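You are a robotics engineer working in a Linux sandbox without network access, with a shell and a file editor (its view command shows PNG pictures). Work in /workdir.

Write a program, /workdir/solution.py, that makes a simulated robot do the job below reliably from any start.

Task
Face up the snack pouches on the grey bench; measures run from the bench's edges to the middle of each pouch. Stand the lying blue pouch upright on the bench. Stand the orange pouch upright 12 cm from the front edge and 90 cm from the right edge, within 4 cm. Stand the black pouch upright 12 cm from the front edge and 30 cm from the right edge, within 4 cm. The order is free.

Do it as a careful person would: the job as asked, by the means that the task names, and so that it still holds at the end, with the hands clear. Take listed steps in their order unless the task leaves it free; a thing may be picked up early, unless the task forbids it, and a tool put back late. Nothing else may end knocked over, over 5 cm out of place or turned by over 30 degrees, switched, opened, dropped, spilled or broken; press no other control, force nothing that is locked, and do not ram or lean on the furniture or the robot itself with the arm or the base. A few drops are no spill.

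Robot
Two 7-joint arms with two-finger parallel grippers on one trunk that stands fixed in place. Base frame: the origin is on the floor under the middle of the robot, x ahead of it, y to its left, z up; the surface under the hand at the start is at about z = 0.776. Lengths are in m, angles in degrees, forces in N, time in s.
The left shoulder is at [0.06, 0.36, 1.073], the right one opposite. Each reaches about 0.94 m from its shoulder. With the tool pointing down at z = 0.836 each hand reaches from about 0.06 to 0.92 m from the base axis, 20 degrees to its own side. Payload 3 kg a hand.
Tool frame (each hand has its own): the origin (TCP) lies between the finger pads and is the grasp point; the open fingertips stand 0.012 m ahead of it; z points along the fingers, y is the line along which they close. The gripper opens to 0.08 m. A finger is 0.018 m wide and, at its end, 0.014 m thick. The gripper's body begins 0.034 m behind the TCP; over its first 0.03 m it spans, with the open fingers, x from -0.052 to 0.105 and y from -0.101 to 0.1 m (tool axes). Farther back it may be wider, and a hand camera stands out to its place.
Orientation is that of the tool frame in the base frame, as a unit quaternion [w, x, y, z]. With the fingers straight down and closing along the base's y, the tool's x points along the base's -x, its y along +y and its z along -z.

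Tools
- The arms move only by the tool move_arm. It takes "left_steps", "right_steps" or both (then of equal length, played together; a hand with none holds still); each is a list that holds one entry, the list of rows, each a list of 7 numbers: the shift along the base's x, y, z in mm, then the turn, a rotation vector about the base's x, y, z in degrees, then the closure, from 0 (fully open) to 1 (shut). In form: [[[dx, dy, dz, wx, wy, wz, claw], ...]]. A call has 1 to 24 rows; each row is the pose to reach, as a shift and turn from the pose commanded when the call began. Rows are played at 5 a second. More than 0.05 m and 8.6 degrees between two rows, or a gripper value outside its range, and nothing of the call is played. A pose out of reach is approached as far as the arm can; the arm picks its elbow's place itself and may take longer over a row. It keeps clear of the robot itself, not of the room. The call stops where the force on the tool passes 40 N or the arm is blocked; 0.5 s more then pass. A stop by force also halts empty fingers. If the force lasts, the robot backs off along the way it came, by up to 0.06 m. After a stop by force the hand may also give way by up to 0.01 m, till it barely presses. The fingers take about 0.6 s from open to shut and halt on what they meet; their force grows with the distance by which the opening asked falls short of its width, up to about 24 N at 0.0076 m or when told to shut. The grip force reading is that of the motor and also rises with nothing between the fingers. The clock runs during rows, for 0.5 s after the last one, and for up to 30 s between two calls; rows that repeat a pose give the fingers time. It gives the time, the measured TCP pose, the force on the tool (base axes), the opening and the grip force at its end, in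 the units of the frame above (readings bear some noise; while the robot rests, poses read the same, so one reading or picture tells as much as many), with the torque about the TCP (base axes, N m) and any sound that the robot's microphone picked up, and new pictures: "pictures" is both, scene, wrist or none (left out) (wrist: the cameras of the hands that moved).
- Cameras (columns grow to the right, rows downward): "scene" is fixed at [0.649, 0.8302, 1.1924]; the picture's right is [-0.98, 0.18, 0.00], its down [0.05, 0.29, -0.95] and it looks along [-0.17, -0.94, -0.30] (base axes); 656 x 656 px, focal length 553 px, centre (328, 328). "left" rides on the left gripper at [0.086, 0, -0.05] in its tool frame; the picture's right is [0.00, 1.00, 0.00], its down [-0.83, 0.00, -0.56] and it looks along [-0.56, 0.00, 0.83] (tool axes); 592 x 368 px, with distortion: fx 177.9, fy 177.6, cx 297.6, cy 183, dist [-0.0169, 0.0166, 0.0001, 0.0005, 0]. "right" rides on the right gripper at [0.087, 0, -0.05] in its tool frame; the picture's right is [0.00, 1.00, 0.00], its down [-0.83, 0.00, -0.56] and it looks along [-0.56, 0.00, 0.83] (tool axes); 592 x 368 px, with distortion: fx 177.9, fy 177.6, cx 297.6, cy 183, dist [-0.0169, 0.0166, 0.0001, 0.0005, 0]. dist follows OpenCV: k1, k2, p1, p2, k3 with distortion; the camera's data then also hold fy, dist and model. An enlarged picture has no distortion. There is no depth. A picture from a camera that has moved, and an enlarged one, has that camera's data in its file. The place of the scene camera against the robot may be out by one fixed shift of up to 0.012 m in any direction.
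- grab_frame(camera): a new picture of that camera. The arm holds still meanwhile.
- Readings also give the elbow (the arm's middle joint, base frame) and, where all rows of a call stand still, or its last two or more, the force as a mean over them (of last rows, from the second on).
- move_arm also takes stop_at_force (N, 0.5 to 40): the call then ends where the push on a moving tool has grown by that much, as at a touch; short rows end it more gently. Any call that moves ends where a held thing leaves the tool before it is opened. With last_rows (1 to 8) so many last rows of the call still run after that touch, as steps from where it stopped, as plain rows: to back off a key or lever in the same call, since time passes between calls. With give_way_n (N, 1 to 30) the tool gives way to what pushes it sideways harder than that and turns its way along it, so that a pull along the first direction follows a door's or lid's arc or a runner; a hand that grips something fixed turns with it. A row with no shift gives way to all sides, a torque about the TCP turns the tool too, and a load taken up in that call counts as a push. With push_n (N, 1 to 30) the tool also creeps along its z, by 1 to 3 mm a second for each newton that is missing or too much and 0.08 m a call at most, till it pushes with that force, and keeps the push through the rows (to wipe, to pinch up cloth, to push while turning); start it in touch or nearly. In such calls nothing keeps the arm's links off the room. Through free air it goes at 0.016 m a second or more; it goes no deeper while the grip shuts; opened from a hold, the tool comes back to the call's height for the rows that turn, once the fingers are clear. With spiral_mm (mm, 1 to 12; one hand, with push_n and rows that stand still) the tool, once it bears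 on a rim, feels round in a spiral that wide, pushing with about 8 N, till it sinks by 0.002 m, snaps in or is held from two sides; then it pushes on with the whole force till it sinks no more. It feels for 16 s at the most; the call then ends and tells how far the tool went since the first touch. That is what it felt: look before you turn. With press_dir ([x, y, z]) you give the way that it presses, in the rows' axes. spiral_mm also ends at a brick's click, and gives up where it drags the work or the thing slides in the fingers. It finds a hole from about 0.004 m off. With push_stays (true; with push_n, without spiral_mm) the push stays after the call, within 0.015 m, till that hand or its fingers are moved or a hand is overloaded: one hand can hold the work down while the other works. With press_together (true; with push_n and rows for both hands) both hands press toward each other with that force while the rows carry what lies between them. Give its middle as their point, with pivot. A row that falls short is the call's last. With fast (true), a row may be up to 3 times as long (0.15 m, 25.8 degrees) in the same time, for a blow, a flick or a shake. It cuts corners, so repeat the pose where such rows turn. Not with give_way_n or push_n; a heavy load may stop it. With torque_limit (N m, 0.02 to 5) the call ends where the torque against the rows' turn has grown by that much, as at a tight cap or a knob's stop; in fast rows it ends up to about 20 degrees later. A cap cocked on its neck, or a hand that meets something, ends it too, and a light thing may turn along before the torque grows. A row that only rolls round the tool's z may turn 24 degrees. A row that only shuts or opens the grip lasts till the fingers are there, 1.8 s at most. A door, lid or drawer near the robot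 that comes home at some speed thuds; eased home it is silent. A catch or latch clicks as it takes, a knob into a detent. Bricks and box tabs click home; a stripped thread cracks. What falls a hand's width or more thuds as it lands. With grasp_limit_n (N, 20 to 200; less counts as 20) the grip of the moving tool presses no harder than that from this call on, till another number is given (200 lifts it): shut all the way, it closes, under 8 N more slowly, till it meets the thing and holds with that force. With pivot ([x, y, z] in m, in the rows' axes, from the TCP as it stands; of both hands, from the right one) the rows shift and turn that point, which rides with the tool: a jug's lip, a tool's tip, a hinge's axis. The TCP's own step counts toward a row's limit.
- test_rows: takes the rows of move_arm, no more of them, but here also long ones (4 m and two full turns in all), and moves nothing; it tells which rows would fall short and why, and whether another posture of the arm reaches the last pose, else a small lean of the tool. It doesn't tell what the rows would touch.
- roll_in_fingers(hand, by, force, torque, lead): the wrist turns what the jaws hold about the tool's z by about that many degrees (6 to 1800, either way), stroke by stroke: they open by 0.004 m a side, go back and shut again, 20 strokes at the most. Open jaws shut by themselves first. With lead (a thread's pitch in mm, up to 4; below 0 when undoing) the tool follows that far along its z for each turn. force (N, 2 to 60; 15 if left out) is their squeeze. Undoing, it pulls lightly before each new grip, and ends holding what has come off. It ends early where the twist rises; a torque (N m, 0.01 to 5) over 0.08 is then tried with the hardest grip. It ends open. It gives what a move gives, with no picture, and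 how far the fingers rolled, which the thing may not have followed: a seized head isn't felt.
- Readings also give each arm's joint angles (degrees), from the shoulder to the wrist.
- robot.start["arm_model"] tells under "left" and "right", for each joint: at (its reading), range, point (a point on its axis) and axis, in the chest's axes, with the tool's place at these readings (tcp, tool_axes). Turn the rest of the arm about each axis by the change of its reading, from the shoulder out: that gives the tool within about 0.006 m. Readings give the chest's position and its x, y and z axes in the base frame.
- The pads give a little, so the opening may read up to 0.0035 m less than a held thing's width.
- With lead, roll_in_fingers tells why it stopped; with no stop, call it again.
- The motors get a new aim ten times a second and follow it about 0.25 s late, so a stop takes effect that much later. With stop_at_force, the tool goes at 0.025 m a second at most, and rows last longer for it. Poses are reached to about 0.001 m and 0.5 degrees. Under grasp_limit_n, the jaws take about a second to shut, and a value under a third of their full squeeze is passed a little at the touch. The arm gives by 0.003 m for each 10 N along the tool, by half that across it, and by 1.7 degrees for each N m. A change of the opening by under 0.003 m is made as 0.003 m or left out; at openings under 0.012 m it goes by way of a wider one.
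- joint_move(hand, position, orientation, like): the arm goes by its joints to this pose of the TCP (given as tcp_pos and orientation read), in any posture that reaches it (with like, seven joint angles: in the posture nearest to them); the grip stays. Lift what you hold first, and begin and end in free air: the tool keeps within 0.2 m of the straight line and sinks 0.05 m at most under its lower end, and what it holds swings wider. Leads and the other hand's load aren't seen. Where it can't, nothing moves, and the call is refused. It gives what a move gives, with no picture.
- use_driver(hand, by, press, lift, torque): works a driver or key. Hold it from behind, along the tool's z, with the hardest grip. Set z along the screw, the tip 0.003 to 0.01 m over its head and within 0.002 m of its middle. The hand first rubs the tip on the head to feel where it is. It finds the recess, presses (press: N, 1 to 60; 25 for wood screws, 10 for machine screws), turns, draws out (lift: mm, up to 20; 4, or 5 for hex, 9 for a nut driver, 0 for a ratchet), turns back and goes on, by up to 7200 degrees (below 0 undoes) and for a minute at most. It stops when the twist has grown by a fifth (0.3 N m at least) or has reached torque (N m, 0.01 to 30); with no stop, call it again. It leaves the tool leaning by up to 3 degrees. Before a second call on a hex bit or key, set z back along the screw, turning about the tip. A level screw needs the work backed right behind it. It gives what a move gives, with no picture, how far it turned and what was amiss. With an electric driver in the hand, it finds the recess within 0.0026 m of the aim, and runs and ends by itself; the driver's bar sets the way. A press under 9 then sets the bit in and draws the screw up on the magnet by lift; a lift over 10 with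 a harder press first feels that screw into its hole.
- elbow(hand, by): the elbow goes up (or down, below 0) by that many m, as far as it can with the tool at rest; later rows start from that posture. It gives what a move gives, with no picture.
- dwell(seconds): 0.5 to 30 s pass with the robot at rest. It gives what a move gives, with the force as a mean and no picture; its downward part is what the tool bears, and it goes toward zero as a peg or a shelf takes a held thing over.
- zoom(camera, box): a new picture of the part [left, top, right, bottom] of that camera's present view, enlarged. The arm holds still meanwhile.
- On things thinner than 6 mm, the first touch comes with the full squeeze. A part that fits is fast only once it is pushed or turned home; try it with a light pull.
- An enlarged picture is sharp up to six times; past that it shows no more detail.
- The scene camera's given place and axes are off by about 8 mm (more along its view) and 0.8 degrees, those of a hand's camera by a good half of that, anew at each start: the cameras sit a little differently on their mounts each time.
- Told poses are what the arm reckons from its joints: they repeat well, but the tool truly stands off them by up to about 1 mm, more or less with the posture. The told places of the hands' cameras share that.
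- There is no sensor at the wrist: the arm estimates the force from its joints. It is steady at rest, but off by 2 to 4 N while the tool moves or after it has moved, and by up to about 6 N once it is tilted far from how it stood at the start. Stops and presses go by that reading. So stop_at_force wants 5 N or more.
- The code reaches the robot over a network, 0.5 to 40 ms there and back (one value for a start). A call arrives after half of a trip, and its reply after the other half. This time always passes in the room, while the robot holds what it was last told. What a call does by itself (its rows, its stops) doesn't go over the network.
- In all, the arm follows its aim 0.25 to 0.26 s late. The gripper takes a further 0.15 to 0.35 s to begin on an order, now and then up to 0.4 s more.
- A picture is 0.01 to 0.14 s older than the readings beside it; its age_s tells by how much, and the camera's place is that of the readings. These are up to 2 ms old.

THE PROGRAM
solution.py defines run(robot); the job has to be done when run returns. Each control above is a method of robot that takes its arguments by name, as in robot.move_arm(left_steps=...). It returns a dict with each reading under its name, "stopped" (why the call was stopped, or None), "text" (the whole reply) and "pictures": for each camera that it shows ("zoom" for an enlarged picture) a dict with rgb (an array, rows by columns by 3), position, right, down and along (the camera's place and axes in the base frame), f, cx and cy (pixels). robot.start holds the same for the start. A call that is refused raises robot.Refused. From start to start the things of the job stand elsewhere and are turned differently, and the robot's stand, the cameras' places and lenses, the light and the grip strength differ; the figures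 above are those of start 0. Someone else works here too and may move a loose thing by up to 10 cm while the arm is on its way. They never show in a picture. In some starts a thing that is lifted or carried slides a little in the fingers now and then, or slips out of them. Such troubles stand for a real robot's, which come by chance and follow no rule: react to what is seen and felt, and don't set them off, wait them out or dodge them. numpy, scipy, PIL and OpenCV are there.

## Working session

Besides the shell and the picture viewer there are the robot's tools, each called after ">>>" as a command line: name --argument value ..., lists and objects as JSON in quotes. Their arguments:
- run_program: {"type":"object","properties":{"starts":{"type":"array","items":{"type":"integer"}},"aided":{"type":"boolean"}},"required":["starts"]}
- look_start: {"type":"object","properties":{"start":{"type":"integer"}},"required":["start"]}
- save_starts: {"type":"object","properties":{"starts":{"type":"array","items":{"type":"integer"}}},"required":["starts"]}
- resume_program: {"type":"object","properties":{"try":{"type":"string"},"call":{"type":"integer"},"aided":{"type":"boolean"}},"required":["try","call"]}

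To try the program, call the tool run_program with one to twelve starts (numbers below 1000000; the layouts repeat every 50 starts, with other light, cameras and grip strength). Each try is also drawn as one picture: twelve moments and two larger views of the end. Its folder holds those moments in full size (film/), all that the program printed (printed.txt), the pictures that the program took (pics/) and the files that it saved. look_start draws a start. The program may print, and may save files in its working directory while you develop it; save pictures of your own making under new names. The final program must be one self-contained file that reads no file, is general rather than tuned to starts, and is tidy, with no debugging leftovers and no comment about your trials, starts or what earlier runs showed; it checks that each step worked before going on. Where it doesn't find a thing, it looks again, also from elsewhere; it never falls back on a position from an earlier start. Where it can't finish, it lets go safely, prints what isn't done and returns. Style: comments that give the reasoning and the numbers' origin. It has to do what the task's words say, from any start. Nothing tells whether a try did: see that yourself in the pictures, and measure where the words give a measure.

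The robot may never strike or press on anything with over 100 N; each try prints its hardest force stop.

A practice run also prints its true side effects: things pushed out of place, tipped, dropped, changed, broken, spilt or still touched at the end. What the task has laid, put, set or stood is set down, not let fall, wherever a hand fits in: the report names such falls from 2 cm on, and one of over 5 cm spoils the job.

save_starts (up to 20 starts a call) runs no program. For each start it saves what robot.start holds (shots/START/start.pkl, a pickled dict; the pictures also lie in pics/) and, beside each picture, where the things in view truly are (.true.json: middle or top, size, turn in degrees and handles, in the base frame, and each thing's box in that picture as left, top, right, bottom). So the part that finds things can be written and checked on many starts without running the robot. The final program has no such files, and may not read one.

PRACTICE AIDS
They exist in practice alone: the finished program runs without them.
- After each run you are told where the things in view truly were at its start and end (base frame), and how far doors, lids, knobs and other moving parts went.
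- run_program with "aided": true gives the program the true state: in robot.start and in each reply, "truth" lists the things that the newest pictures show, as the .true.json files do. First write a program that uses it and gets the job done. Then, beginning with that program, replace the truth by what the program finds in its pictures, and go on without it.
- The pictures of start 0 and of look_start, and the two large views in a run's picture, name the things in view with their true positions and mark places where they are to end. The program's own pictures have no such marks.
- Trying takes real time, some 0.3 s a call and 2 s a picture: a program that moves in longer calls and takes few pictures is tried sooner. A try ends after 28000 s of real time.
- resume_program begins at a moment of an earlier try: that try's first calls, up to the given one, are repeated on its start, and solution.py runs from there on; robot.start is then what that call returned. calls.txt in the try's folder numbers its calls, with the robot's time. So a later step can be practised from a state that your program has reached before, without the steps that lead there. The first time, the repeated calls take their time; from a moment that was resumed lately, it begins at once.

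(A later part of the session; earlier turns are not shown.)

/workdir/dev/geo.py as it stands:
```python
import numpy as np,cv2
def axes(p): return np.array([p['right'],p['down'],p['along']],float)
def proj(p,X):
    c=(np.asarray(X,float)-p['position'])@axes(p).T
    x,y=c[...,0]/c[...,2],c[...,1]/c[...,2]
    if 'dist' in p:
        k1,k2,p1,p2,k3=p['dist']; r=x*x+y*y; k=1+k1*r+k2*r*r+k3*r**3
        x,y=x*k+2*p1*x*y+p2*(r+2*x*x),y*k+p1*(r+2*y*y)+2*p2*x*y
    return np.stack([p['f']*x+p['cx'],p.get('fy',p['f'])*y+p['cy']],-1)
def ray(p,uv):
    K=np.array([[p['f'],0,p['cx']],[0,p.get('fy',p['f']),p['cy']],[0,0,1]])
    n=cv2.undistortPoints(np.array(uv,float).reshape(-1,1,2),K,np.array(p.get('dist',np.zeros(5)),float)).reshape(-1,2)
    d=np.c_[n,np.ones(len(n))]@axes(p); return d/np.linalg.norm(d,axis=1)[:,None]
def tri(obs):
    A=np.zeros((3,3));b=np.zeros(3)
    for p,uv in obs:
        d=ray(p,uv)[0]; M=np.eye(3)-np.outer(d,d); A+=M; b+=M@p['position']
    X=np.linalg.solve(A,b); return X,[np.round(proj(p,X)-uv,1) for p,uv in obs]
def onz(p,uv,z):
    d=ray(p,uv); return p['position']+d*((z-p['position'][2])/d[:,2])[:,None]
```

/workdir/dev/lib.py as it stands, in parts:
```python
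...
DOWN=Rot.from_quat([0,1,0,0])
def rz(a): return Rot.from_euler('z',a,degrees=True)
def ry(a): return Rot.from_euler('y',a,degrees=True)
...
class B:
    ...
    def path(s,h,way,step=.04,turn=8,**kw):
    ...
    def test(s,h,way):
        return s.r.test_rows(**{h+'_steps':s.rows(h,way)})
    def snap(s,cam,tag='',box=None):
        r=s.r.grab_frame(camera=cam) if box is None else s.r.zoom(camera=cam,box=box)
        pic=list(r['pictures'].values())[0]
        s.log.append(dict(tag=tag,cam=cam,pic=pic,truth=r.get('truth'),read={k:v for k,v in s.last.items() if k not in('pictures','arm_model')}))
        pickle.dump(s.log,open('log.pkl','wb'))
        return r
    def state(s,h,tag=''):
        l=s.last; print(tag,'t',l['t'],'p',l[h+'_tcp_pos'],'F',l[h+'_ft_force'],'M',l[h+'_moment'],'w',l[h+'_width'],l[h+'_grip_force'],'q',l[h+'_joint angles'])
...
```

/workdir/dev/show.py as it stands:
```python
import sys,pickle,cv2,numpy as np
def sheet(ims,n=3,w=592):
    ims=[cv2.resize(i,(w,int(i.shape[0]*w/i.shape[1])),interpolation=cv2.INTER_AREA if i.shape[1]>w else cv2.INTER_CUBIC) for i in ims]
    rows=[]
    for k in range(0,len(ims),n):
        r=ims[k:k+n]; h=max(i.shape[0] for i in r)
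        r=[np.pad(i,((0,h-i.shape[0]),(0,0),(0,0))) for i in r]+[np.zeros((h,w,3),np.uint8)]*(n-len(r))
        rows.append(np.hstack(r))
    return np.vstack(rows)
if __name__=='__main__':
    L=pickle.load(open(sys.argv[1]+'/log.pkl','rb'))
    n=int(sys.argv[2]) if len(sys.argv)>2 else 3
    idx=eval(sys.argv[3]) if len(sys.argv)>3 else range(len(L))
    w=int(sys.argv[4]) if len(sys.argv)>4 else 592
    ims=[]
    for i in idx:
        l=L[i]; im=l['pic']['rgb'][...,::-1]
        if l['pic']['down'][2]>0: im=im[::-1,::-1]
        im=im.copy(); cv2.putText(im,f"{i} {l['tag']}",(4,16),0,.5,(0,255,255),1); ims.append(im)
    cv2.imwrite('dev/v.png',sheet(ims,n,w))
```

>>> run_program --starts '[2,8]' --aided true

```text
start 2: the program ran to its end; ended at 242 s after 161 calls; force stops 0; side effects: none; picture: runs/010_start2/film.png
truly, at the start (base frame, m): aloo sev pouch middle [0.549, 0.08, 0.814], turned -90.0 degrees; filling bench top [0.75, 0.36, 0.776], turned -90.0 degrees; ratlami sev pouch middle [0.713, 0.31, 0.917], turned 178.0 degrees; pudina mix pouch middle [0.727, -0.144, 0.917], turned 19.0 degrees; vanilla round pack middle [0.47, 0.65, 0.798], turned -90.0 degrees; lid middle [0.675, 0.565, 0.835], turned -88.0 degrees
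truly, at the end (base frame, m): aloo sev pouch middle [0.549, 0.08, 0.814], turned -90.0 degrees; filling bench top [0.75, 0.36, 0.776], turned -90.0 degrees; ratlami sev pouch middle [0.65, 0.31, 0.917]; pudina mix pouch middle [0.516, -0.232, 0.917]
truly, parts that move: scanner clear key slides from 0 (shut) to 3 (open) mm: -0 at the start, -0 to -0 on the way, -0 at the end; print key slides from 0 (shut) to 3 (open) mm: -0 at the start, -0 to -0 on the way, -0 at the end
ratlami d 0.03 lim 200 shut 1.5s w 0.0015 f 21.7 Fz -0.3 | (24,120 w1.5 f22 F-4.3) (20,127 w1.5 f22 F-3.0) (21,126 w0.6 f22 F-4.1) down F-0.8 [8. 1.] 1.059
ratlami d 0.036 lim 200 shut 1.3s w 0.0017 f 22.7 Fz 0.9 | (34,111 w1.5 f22 F-4.9) (34,111 w2.0 f22 F-2.9) (35,111 w1.8 f22 F-3.1) down F-3.1 [-4. -2.] 1.059
ratlami d 0.044 lim 200 shut 1.7s w 0.002 f 22.0 Fz 2.0 | (36,111 w1.7 f22 F-3.6) (38,110 w1.8 f22 F-5.2) (36,111 w1.8 f22 F-5.3) down F-4.8 [-6. -2.] 1.059
ratlami d 0.036 lim 200 shut 1.7s w 0.0018 f 22.4 Fz 1.7 | (32,115 w1.8 f22 F-3.7) (20,125 w1.7 f22 F-3.8) (22,125 w1.7 f22 F-4.0) down F-1.8 [ 3. -1.] 1.059
ratlami d 0.03 lim 20 shut 1.3s w 0.0015 f 21.4 Fz 1.4 | (19,125 w1.3 f22 F-3.1) (22,123 w1.0 f23 F-3.1) (21,125 w1.5 f22 F-3.8) down F-2.9 [5. 0.] 1.058
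ratlami d 0.036 lim 20 shut 1.4s w 0.0017 f 21.7 Fz 1.3 | (12,136 w1.5 f22 F-3.4) (7,140 w1.7 f22 F-4.9) (6,145 w1.7 f22 F-4.4) down F2.0 [-7.  1.] 1.059
ratlami d 0.044 lim 20 shut 2.3s w 0.0018 f 22.0 Fz -0.4 | (17,125 w0.8 f21 F-4.3) (20,130 w0.7 f24 F-4.5) (17,128 w1.5 f22 F-4.5) down F-1.6 [-8.  2.] 1.059
ratlami d 0.03 lim 200 shut 1.5s w 0.0015 f 21.3 Fz -0.2 | (19,129 w1.3 f21 F-3.9) (18,131 w1.5 f22 F-1.9) (17,132 w0.0 f18 F-1.8) down F0.1 [0. 0.] 1.059
pudina d 0.03 lim 200 shut 1.3s w 0.0015 f 21.8 Fz 0.9 | (23,121 w1.7 f22 F-3.6) (29,119 w1.3 f22 F-3.0) (25,120 w1.3 f22 F-2.2) down F-1.6 [-4. -9.] 1.059
pudina d 0.036 lim 200 shut 1.3s w 0.0018 f 22.0 Fz 1.5 | (14,135 w0.0 f25 F-4.2) (14,135 w0.0 f25 F-3.3) (14,137 w0.0 f21 F-3.8) down F2.5 [21.  0.] 1.059
pudina d 0.044 lim 200 shut 2.0s w 0.0017 f 21.7 Fz 1.1 | (47,100 w1.8 f22 F-3.8) (34,110 w1.8 f21 F-2.3) (34,111 w1.8 f23 F-2.7) down F-2.2 [ 7. -6.] 1.058
pudina d 0.036 lim 200 shut 1.4s w 0.0018 f 21.5 Fz 0.5 | (13,135 w1.3 f22 F-3.6) (15,134 w1.3 f22 F-2.4) (16,133 w1.3 f22 F-3.5) down F1.7 [ 2. -3.] 1.058
pudina d 0.03 lim 20 shut 1.4s w 0.0015 f 22.1 Fz 2.2 | (21,124 w1.7 f22 F-3.5) (28,120 w1.7 f22 F-3.0) (26,120 w1.8 f22 F-3.2) down F-1.5 [-5. -6.] 1.058
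pudina d 0.036 lim 20 shut 1.6s w 0.0018 f 21.8 Fz 0.6 | (38,113 w1.7 f22 F-3.2) (23,126 w1.7 f22 F-2.9) (20,126 w1.7 f22 F-2.6) down F-0.9 [ 1. -7.] 1.06
pudina d 0.044 lim 20 shut 1.6s w 0.002 f 22.0 Fz 2.4 | (39,109 w2.0 f22 F-3.3) (36,111 w1.5 f22 F-3.0) (36,112 w1.5 f22 F-2.7) down F-2.6 [ 11. -34.] 1.094
pudina d 0.03 lim 200 shut 1.3s w 0.0 f 16.7 Fz 0.5 | (-27,168 w0.0 f17 F0.7) (-27,168 w0.0 f17 F2.0) (-27,168 w0.0 f17 F1.5) down F1.1 [-134.  -23.] 1.058

start 8: the program ran to its end; ended at 246 s after 161 calls; force stops 0; side effects: none; picture: runs/010_start8/film.png
truly, at the start (base frame, m): aloo sev pouch middle [0.549, 0.03, 0.814], turned -90.0 degrees; filling bench top [0.75, 0.31, 0.776], turned -90.0 degrees; ratlami sev pouch middle [0.725, 0.265, 0.917], turned 172.0 degrees; pudina mix pouch middle [0.708, -0.386, 0.917], turned 161.0 degrees; lid middle [0.675, 0.515, 0.835], turned -88.0 degrees; food box middle [0.675, 0.515, 0.806], turned -88.0 degrees
truly, at the end (base frame, m): aloo sev pouch middle [0.549, 0.03, 0.814], turned -90.0 degrees; filling bench top [0.75, 0.31, 0.776], turned -90.0 degrees; ratlami sev pouch middle [0.657, 0.252, 0.917]; pudina mix pouch middle [0.507, -0.281, 0.917]
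truly, parts that move: scanner clear key slides from 0 (shut) to 3 (open) mm: -0 at the start, -0 to -0 on the way, -0 at the end; print key slides from 0 (shut) to 3 (open) mm: -0 at the start, -0 to -0 on the way, -0 at the end
lami d 0.03 lim 200 shut 1.5s w 0.0012 f 39.6 Fz -0.1 | (20,125 w1.2 f40 F-4.0) (18,127 w1.7 f40 F-2.7) (19,126 w1.4 f39 F-2.8) down F-2.3 [-10.   1.] 1.059
ratlami d 0.036 lim 200 shut 1.5s w 0.0014 f 40.0 Fz -0.9 | (17,131 w1.0 f40 F-3.4) (8,143 w1.0 f40 F-1.5) (8,147 w0.5 f42 F-1.4) down F1.6 [ 8. -1.] 1.059
ratlami d 0.044 lim 200 shut 1.5s w 0.0017 f 40.4 Fz 1.2 | (34,111 w1.7 f40 F-3.1) (21,124 w1.2 f40 F-3.8) (17,126 w1.0 f40 F-2.8) down F0.6 [-1. -4.] 1.059
ratlami d 0.036 lim 200 shut 1.3s w 0.0014 f 39.4 Fz 0.3 | (32,112 w1.7 f41 F-2.9) (35,114 w1.4 f41 F-2.9) (32,115 w1.4 f40 F-3.5) down F-4.5 [10. -4.] 1.059
ratlami d 0.03 lim 20 shut 3.0s w 0.0017 f 21.6 Fz 0.7 | (21,126 w1.2 f21 F-4.4) (21,125 w1.7 f22 F-3.5) (23,123 w1.7 f22 F-3.2) down F-2.9 [-2. -2.] 1.058
ratlami d 0.036 lim 20 shut 3.1s w 0.0017 f 20.9 Fz 2.3 | (29,114 w1.9 f21 F-1.8) (29,115 w1.9 f21 F-3.9) (29,116 w1.7 f22 F-3.9) down F-2.0 [-2.  0.] 1.059
ratlami d 0.044 lim 20 shut 3.8s w 0.001 f 40.2 Fz 1.3 | (34,112 w1.4 f19 F-3.7) (37,109 w0.7 f39 F-2.9) (37,108 w1.0 f40 F-3.0) down F-3.4 [-11.  -2.] 1.059
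ratlami d 0.03 lim 200 shut 1.3s w 0.0012 f 39.6 Fz 0.9 | (19,127 w1.2 f40 F-4.4) (17,130 w0.7 f40 F-0.6) (17,130 w1.0 f40 F-0.7) down F-0.4 [ 7. -1.] 1.059
pudina d 0.03 lim 200 shut 1.1s w 0.0012 f 39.7 Fz 0.2 | (20,126 w1.2 f40 F-4.7) (20,123 w1.0 f40 F-4.9) (23,123 w1.0 f40 F-4.5) down F-2.2 [1. 8.] 1.059
pudina d 0.036 lim 200 shut 1.5s w 0.0017 f 39.1 Fz -0.1 | (29,115 w0.7 f44 F-4.0) (33,117 w1.4 f40 F-5.0) (29,117 w1.4 f40 F-4.9) down F-3.4 [-4.  7.] 1.059
pudina d 0.044 lim 200 shut 1.5s w 0.001 f 39.9 Fz 1.5 | (31,115 w1.4 f40 F-4.2) (20,126 w1.0 f40 F-3.2) (19,127 w1.2 f40 F-4.1) down F-1.8 [2. 7.] 1.058
pudina d 0.036 lim 200 shut 1.3s w 0.0017 f 36.4 Fz 1.2 | (32,114 w1.7 f37 F-4.3) (32,118 w1.4 f36 F-4.1) (30,117 w1.4 f36 F-4.2) down F-4.2 [8. 4.] 1.058
pudina d 0.03 lim 20 shut 3.1s w 0.0014 f 21.2 Fz 0.3 | (23,122 w1.4 f22 F-3.4) (23,121 w1.2 f21 F-4.0) (23,122 w1.2 f21 F-4.3) down F-3.2 [15. 33.] 1.095
pudina d 0.036 lim 20 shut 3.1s w 0.0 f 2.1 Fz 0.4 | (-27,168 w0.0 f2 F-0.4) (-27,168 w0.0 f2 F0.0) (-27,168 w0.0 f2 F0.1) down F0.2 [-141.  -18.] 1.058
pudina d 0.044 lim 20 shut 3.9s w 0.0019 f 20.6 Fz -0.5 | (31,115 w1.7 f20 F-4.1) (31,116 w1.7 f19 F-4.7) (28,117 w1.4 f19 F-4.6) down F-4.2 [10. 55.] 1.056
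pudina d 0.03 lim 200 shut 1.6s w 0.0 f 30.9 Fz -0.2 | (-27,168 w0.0 f31 F0.3) (-27,168 w0.0 f32 F0.2) (-27,168 w0.0 f31 F0.3) down F-0.2 [-143.    9.] 1.058
```

```bash
cd /workdir; cat runs/010_start*/printed.txt; python3 dev/show.py runs/010_start8 4 "[2,3,6,7,8,9,10]" 480
```

```text
ratlami d 0.03 lim 200 shut 1.5s w 0.0015 f 21.7 Fz -0.3 | (24,120 w1.5 f22 F-4.3) (20,127 w1.5 f22 F-3.0) (21,126 w0.6 f22 F-4.1) down F-0.8 [8. 1.] 1.059
ratlami d 0.036 lim 200 shut 1.3s w 0.0017 f 22.7 Fz 0.9 | (34,111 w1.5 f22 F-4.9) (34,111 w2.0 f22 F-2.9) (35,111 w1.8 f22 F-3.1) down F-3.1 [-4. -2.] 1.059
ratlami d 0.044 lim 200 shut 1.7s w 0.002 f 22.0 Fz 2.0 | (36,111 w1.7 f22 F-3.6) (38,110 w1.8 f22 F-5.2) (36,111 w1.8 f22 F-5.3) down F-4.8 [-6. -2.] 1.059
ratlami d 0.036 lim 200 shut 1.7s w 0.0018 f 22.4 Fz 1.7 | (32,115 w1.8 f22 F-3.7) (20,125 w1.7 f22 F-3.8) (22,125 w1.7 f22 F-4.0) down F-1.8 [ 3. -1.] 1.059
ratlami d 0.03 lim 20 shut 1.3s w 0.0015 f 21.4 Fz 1.4 | (19,125 w1.3 f22 F-3.1) (22,123 w1.0 f23 F-3.1) (21,125 w1.5 f22 F-3.8) down F-2.9 [5. 0.] 1.058
ratlami d 0.036 lim 20 shut 1.4s w 0.0017 f 21.7 Fz 1.3 | (12,136 w1.5 f22 F-3.4) (7,140 w1.7 f22 F-4.9) (6,145 w1.7 f22 F-4.4) down F2.0 [-7.  1.] 1.059
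ratlami d 0.044 lim 20 shut 2.3s w 0.0018 f 22.0 Fz -0.4 | (17,125 w0.8 f21 F-4.3) (20,130 w0.7 f24 F-4.5) (17,128 w1.5 f22 F-4.5) down F-1.6 [-8.  2.] 1.059
ratlami d 0.03 lim 200 shut 1.5s w 0.0015 f 21.3 Fz -0.2 | (19,129 w1.3 f21 F-3.9) (18,131 w1.5 f22 F-1.9) (17,132 w0.0 f18 F-1.8) down F0.1 [0. 0.] 1.059
pudina d 0.03 lim 200 shut 1.3s w 0.0015 f 21.8 Fz 0.9 | (23,121 w1.7 f22 F-3.6) (29,119 w1.3 f22 F-3.0) (25,120 w1.3 f22 F-2.2) down F-1.6 [-4. -9.] 1.059
pudina d 0.036 lim 200 shut 1.3s w 0.0018 f 22.0 Fz 1.5 | (14,135 w0.0 f25 F-4.2) (14,135 w0.0 f25 F-3.3) (14,137 w0.0 f21 F-3.8) down F2.5 [21.  0.] 1.059
pudina d 0.044 lim 200 shut 2.0s w 0.0017 f 21.7 Fz 1.1 | (47,100 w1.8 f22 F-3.8) (34,110 w1.8 f21 F-2.3) (34,111 w1.8 f23 F-2.7) down F-2.2 [ 7. -6.] 1.058
pudina d 0.036 lim 200 shut 1.4s w 0.0018 f 21.5 Fz 0.5 | (13,135 w1.3 f22 F-3.6) (15,134 w1.3 f22 F-2.4) (16,133 w1.3 f22 F-3.5) down F1.7 [ 2. -3.] 1.058
pudina d 0.03 lim 20 shut 1.4s w 0.0015 f 22.1 Fz 2.2 | (21,124 w1.7 f22 F-3.5) (28,120 w1.7 f22 F-3.0) (26,120 w1.8 f22 F-3.2) down F-1.5 [-5. -6.] 1.058
pudina d 0.036 lim 20 shut 1.6s w 0.0018 f 21.8 Fz 0.6 | (38,113 w1.7 f22 F-3.2) (23,126 w1.7 f22 F-2.9) (20,126 w1.7 f22 F-2.6) down F-0.9 [ 1. -7.] 1.06
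pudina d 0.044 lim 20 shut 1.6s w 0.002 f 22.0 Fz 2.4 | (39,109 w2.0 f22 F-3.3) (36,111 w1.5 f22 F-3.0) (36,112 w1.5 f22 F-2.7) down F-2.6 [ 11. -34.] 1.094
pudina d 0.03 lim 200 shut 1.3s w 0.0 f 16.7 Fz 0.5 | (-27,168 w0.0 f17 F0.7) (-27,168 w0.0 f17 F2.0) (-27,168 w0.0 f17 F1.5) down F1.1 [-134.  -23.] 1.058
ratlami d 0.03 lim 200 shut 1.5s w 0.0012 f 39.6 Fz -0.1 | (20,125 w1.2 f40 F-4.0) (18,127 w1.7 f40 F-2.7) (19,126 w1.4 f39 F-2.8) down F-2.3 [-10.   1.] 1.059
ratlami d 0.036 lim 200 shut 1.5s w 0.0014 f 40.0 Fz -0.9 | (17,131 w1.0 f40 F-3.4) (8,143 w1.0 f40 F-1.5) (8,147 w0.5 f42 F-1.4) down F1.6 [ 8. -1.] 1.059
ratlami d 0.044 lim 200 shut 1.5s w 0.0017 f 40.4 Fz 1.2 | (34,111 w1.7 f40 F-3.1) (21,124 w1.2 f40 F-3.8) (17,126 w1.0 f40 F-2.8) down F0.6 [-1. -4.] 1.059
ratlami d 0.036 lim 200 shut 1.3s w 0.0014 f 39.4 Fz 0.3 | (32,112 w1.7 f41 F-2.9) (35,114 w1.4 f41 F-2.9) (32,115 w1.4 f40 F-3.5) down F-4.5 [10. -4.] 1.059
ratlami d 0.03 lim 20 shut 3.0s w 0.0017 f 21.6 Fz 0.7 | (21,126 w1.2 f21 F-4.4) (21,125 w1.7 f22 F-3.5) (23,123 w1.7 f22 F-3.2) down F-2.9 [-2. -2.] 1.058
ratlami d 0.036 lim 20 shut 3.1s w 0.0017 f 20.9 Fz 2.3 | (29,114 w1.9 f21 F-1.8) (29,115 w1.9 f21 F-3.9) (29,116 w1.7 f22 F-3.9) down F-2.0 [-2.  0.] 1.059
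ratlami d 0.044 lim 20 shut 3.8s w 0.001 f 40.2 Fz 1.3 | (34,112 w1.4 f19 F-3.7) (37,109 w0.7 f39 F-2.9) (37,108 w1.0 f40 F-3.0) down F-3.4 [-11.  -2.] 1.059
ratlami d 0.03 lim 200 shut 1.3s w 0.0012 f 39.6 Fz 0.9 | (19,127 w1.2 f40 F-4.4) (17,130 w0.7 f40 F-0.6) (17,130 w1.0 f40 F-0.7) down F-0.4 [ 7. -1.] 1.059
pudina d 0.03 lim 200 shut 1.1s w 0.0012 f 39.7 Fz 0.2 | (20,126 w1.2 f40 F-4.7) (20,123 w1.0 f40 F-4.9) (23,123 w1.0 f40 F-4.5) down F-2.2 [1. 8.] 1.059
pudina d 0.036 lim 200 shut 1.5s w 0.0017 f 39.1 Fz -0.1 | (29,115 w0.7 f44 F-4.0) (33,117 w1.4 f40 F-5.0) (29,117 w1.4 f40 F-4.9) down F-3.4 [-4.  7.] 1.059
pudina d 0.044 lim 200 shut 1.5s w 0.001 f 39.9 Fz 1.5 | (31,115 w1.4 f40 F-4.2) (20,126 w1.0 f40 F-3.2) (19,127 w1.2 f40 F-4.1) down F-1.8 [2. 7.] 1.058
pudina d 0.036 lim 200 shut 1.3s w 0.0017 f 36.4 Fz 1.2 | (32,114 w1.7 f37 F-4.3) (32,118 w1.4 f36 F-4.1) (30,117 w1.4 f36 F-4.2) down F-4.2 [8. 4.] 1.058
pudina d 0.03 lim 20 shut 3.1s w 0.0014 f 21.2 Fz 0.3 | (23,122 w1.4 f22 F-3.4) (23,121 w1.2 f21 F-4.0) (23,122 w1.2 f21 F-4.3) down F-3.2 [15. 33.] 1.095
pudina d 0.036 lim 20 shut 3.1s w 0.0 f 2.1 Fz 0.4 | (-27,168 w0.0 f2 F-0.4) (-27,168 w0.0 f2 F0.0) (-27,168 w0.0 f2 F0.1) down F0.2 [-141.  -18.] 1.058
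pudina d 0.044 lim 20 shut 3.9s w 0.0019 f 20.6 Fz -0.5 | (31,115 w1.7 f20 F-4.1) (31,116 w1.7 f19 F-4.7) (28,117 w1.4 f19 F-4.6) down F-4.2 [10. 55.] 1.056
pudina d 0.03 lim 200 shut 1.6s w 0.0 f 30.9 Fz -0.2 | (-27,168 w0.0 f31 F0.3) (-27,168 w0.0 f32 F0.2) (-27,168 w0.0 f31 F0.3) down F-0.2 [-143.    9.] 1.058
```

View /workdir/dev/v.png

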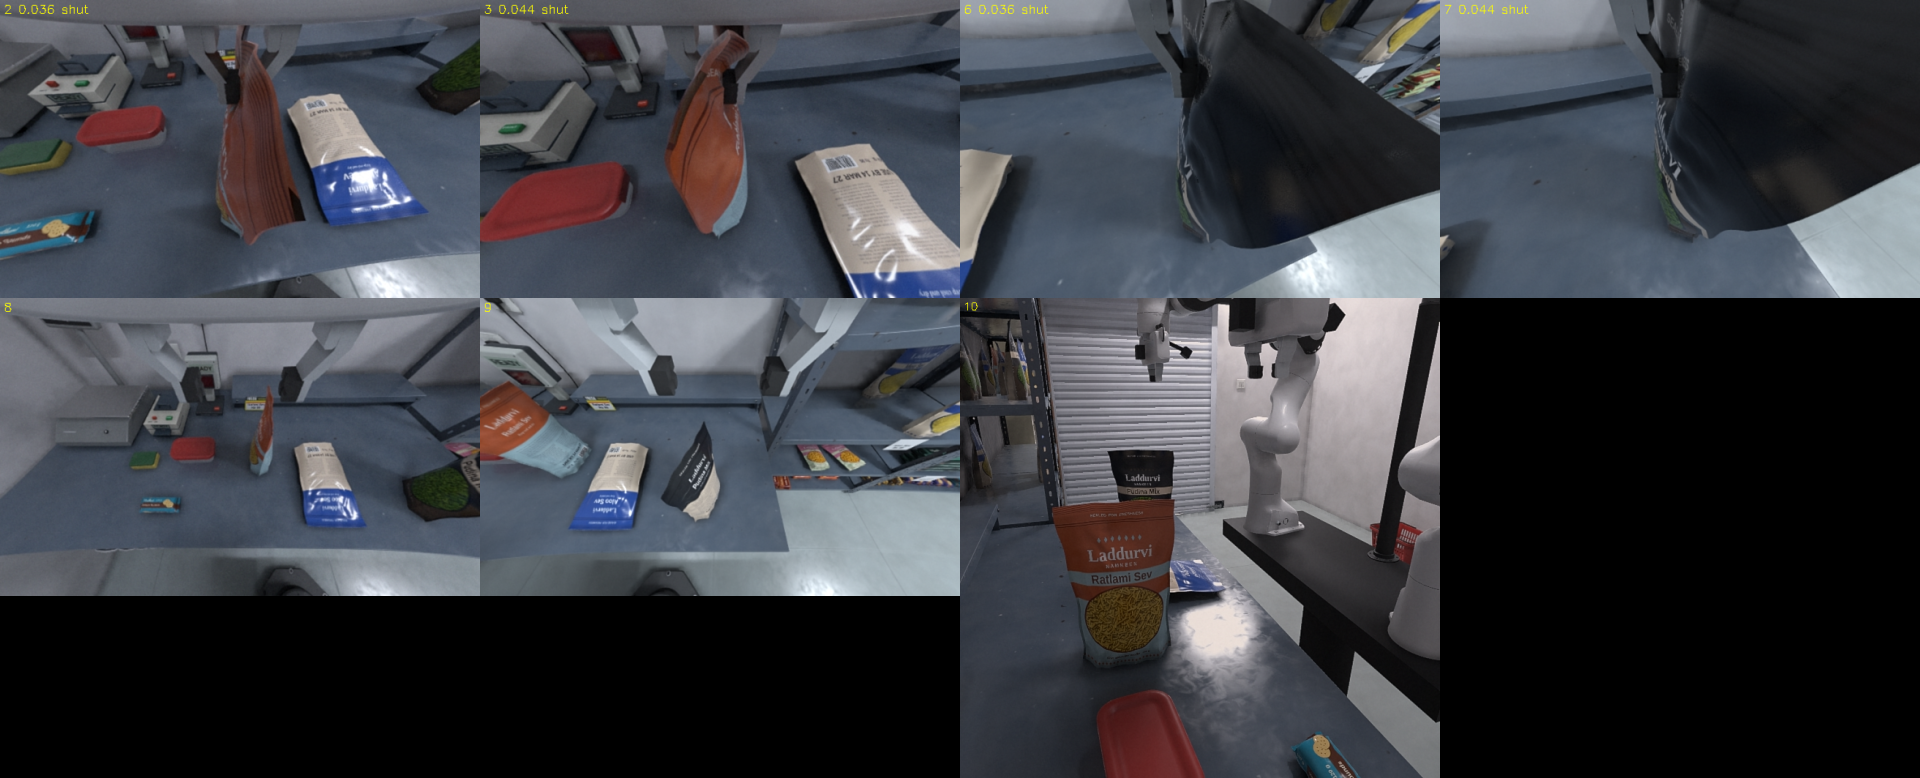

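```bash
cd /workdir; cat > dev/data.py <<'E'
import json,pickle,os,glob,numpy as np
def start(s):
    T={}
    for c in('scene','left','right'):
        for t in json.load(open(f'/workdir/shots/{s}/pics/000_{c}.true.json'))['things']: T[t['name'].split()[0]]=t
    return pickle.load(open(f'/workdir/shots/{s}/start.pkl','rb')),T
E
cat > dev/t3.py <<'E'
import sys; sys.path.insert(0,'dev')
from geo import *; from data import *; from show import sheet
C=[]
for s in range(30):
    st,T=start(s); p=st['pictures']['scene']
    for n in('ratlami','pudina'):
        t=T[n]; c=np.array(t['centre']); a=np.radians(t['yaw']); u=np.array([np.cos(a),np.sin(a),0]); v=np.array([np.sin(a),-np.cos(a),0])
        d=p['position']-c; r=np.linalg.norm(d); d/=r
        C.append((s,n,d@v,d@u,p['f']/r,p,c,u,v))
def rect(p,c,u):
    U,H=np.meshgrid(np.arange(-.11,.11,.0007),np.arange(.3,-.015,-.0007))
    X=c+U[...,None]*u+(H[...,None]-.141)*np.array([0,0,1.])
    uv=proj(p,X).astype(np.float32); im=cv2.remap(p['rgb'],uv[...,0],uv[...,1],cv2.INTER_LINEAR)[...,::-1].copy()
    im=np.clip((im/255.)**.7*255,0,255).astype(np.uint8)
    for h in np.arange(0,.3,.02):
        y=int((.3-h)/.0007); cv2.line(im,(0,y),(12,y),(0,255,255)); cv2.putText(im,f'{h*100:.0f}',(13,y+4),0,.3,(0,255,255))
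        for x in np.arange(-.1,.101,.02): cv2.circle(im,(int((x+.11)/.0007),y),1,(0,255,0) if abs(x)>.001 else (0,0,255),-1)
    return im
ims=[]
for n in('ratlami','pudina'):
  for key in(lambda x:x[2],lambda x:-x[2],lambda x:abs(x[3])):
    for x in sorted([x for x in C if x[1]==n],key=lambda x:-(key(x)**6*np.sign(key(x))*min(x[4],900)))[:2]:
        im=rect(x[5],x[6],x[7]*np.sign(x[2]) if abs(x[2])>abs(x[3]) else x[8]); cv2.putText(im,f'{x[0]} {x[2]:.2f} {x[3]:.2f}',(40,12),0,.4,(0,255,255)); ims.append(im)
cv2.imwrite('dev/v.png',sheet(ims,6,ims[0].shape[1]))
E
python3 dev/t3.py
```

```text
(no output)
```

View /workdir/dev/v.png

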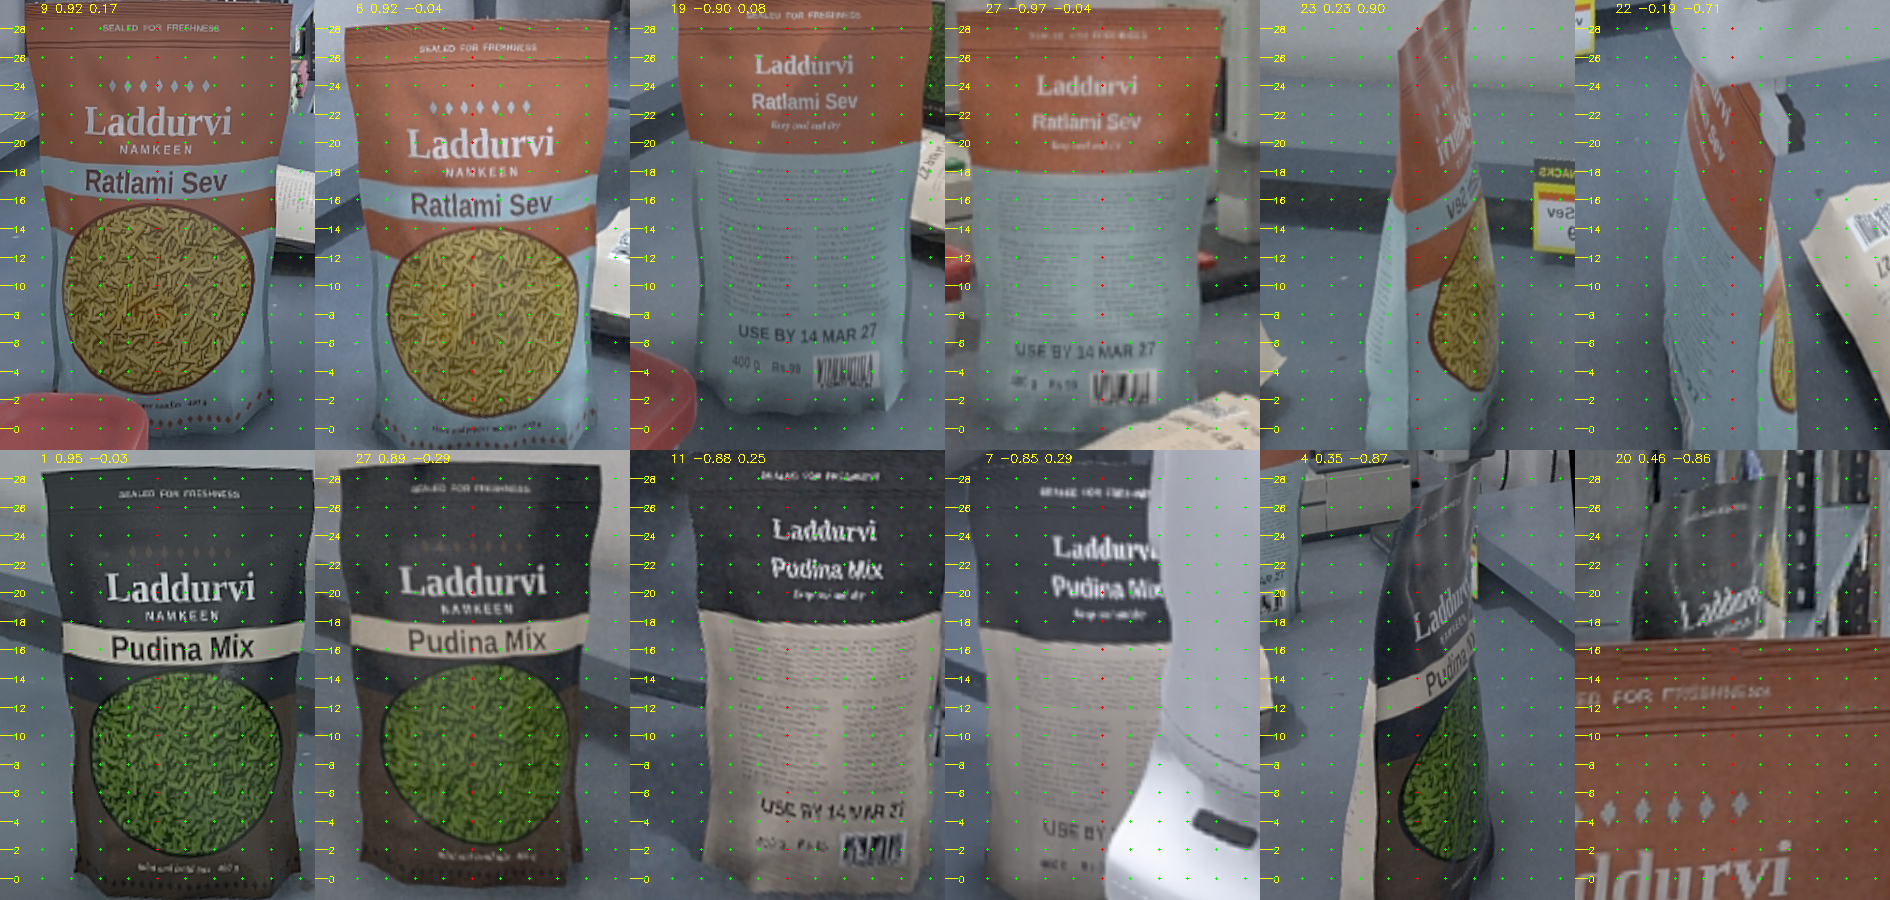

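```bash
cd /workdir; cat > dev/e8.py <<'E'
def run(robot):
    b=B(robot)
    home={'left':[.40,.25,1.33],'right':[.40,-.25,1.33]}; HR=ry(-8)*DOWN
    for h in home: b.path(h,[([*b.p[h][:2],1.2],None,None),(home[h],HR,None)]); b.state(h)
    T={}
    for h in home:
        for t in b.snap(h,'survey')['truth']: T[t['name'].split()[0]]=t
    for name,h,sg in(('ratlami','left',-1),('pudina','right',1)):
        t=T[name]; c=np.array(t['centre']); turn=(-90-t['yaw']+180)%360-180
        best=None
        for lean in(0,8,16,24):
          for fin in(90*sg,-90*sg):
            for tn in(turn,turn-360*np.sign(turn)):
                a=fin-tn
                if not -110<a*sg<205 or best: continue
                Rg=ry(-lean)*rz(a)*DOWN; P=np.array([c[0],c[1],1.12])
                way=[(np.array([.5,c[1]*.8,1.25]),rz(a/2)*DOWN,0),(P,Rg,0)]
                if 'every' in b.test(h,way)['text']: best=(a,way); print(name,lean,a)
        if best:
            b.path(h,best[1]); b.state(h); b.snap(h,name); b.path(h,[best[1][0],(home[h],HR,None)])
    c=np.array(T['aloo']['centre']); h='right'
    b.path(h,[([c[0]-.05,c[1],1.15],rz(90)*DOWN,None),([c[0],c[1],.97],None,None)]); b.state(h); b.snap(h,'aloo'); b.snap('left','aloo')
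E
cat dev/lib.py dev/e8.py > solution.py
```

```text
(no output)
```

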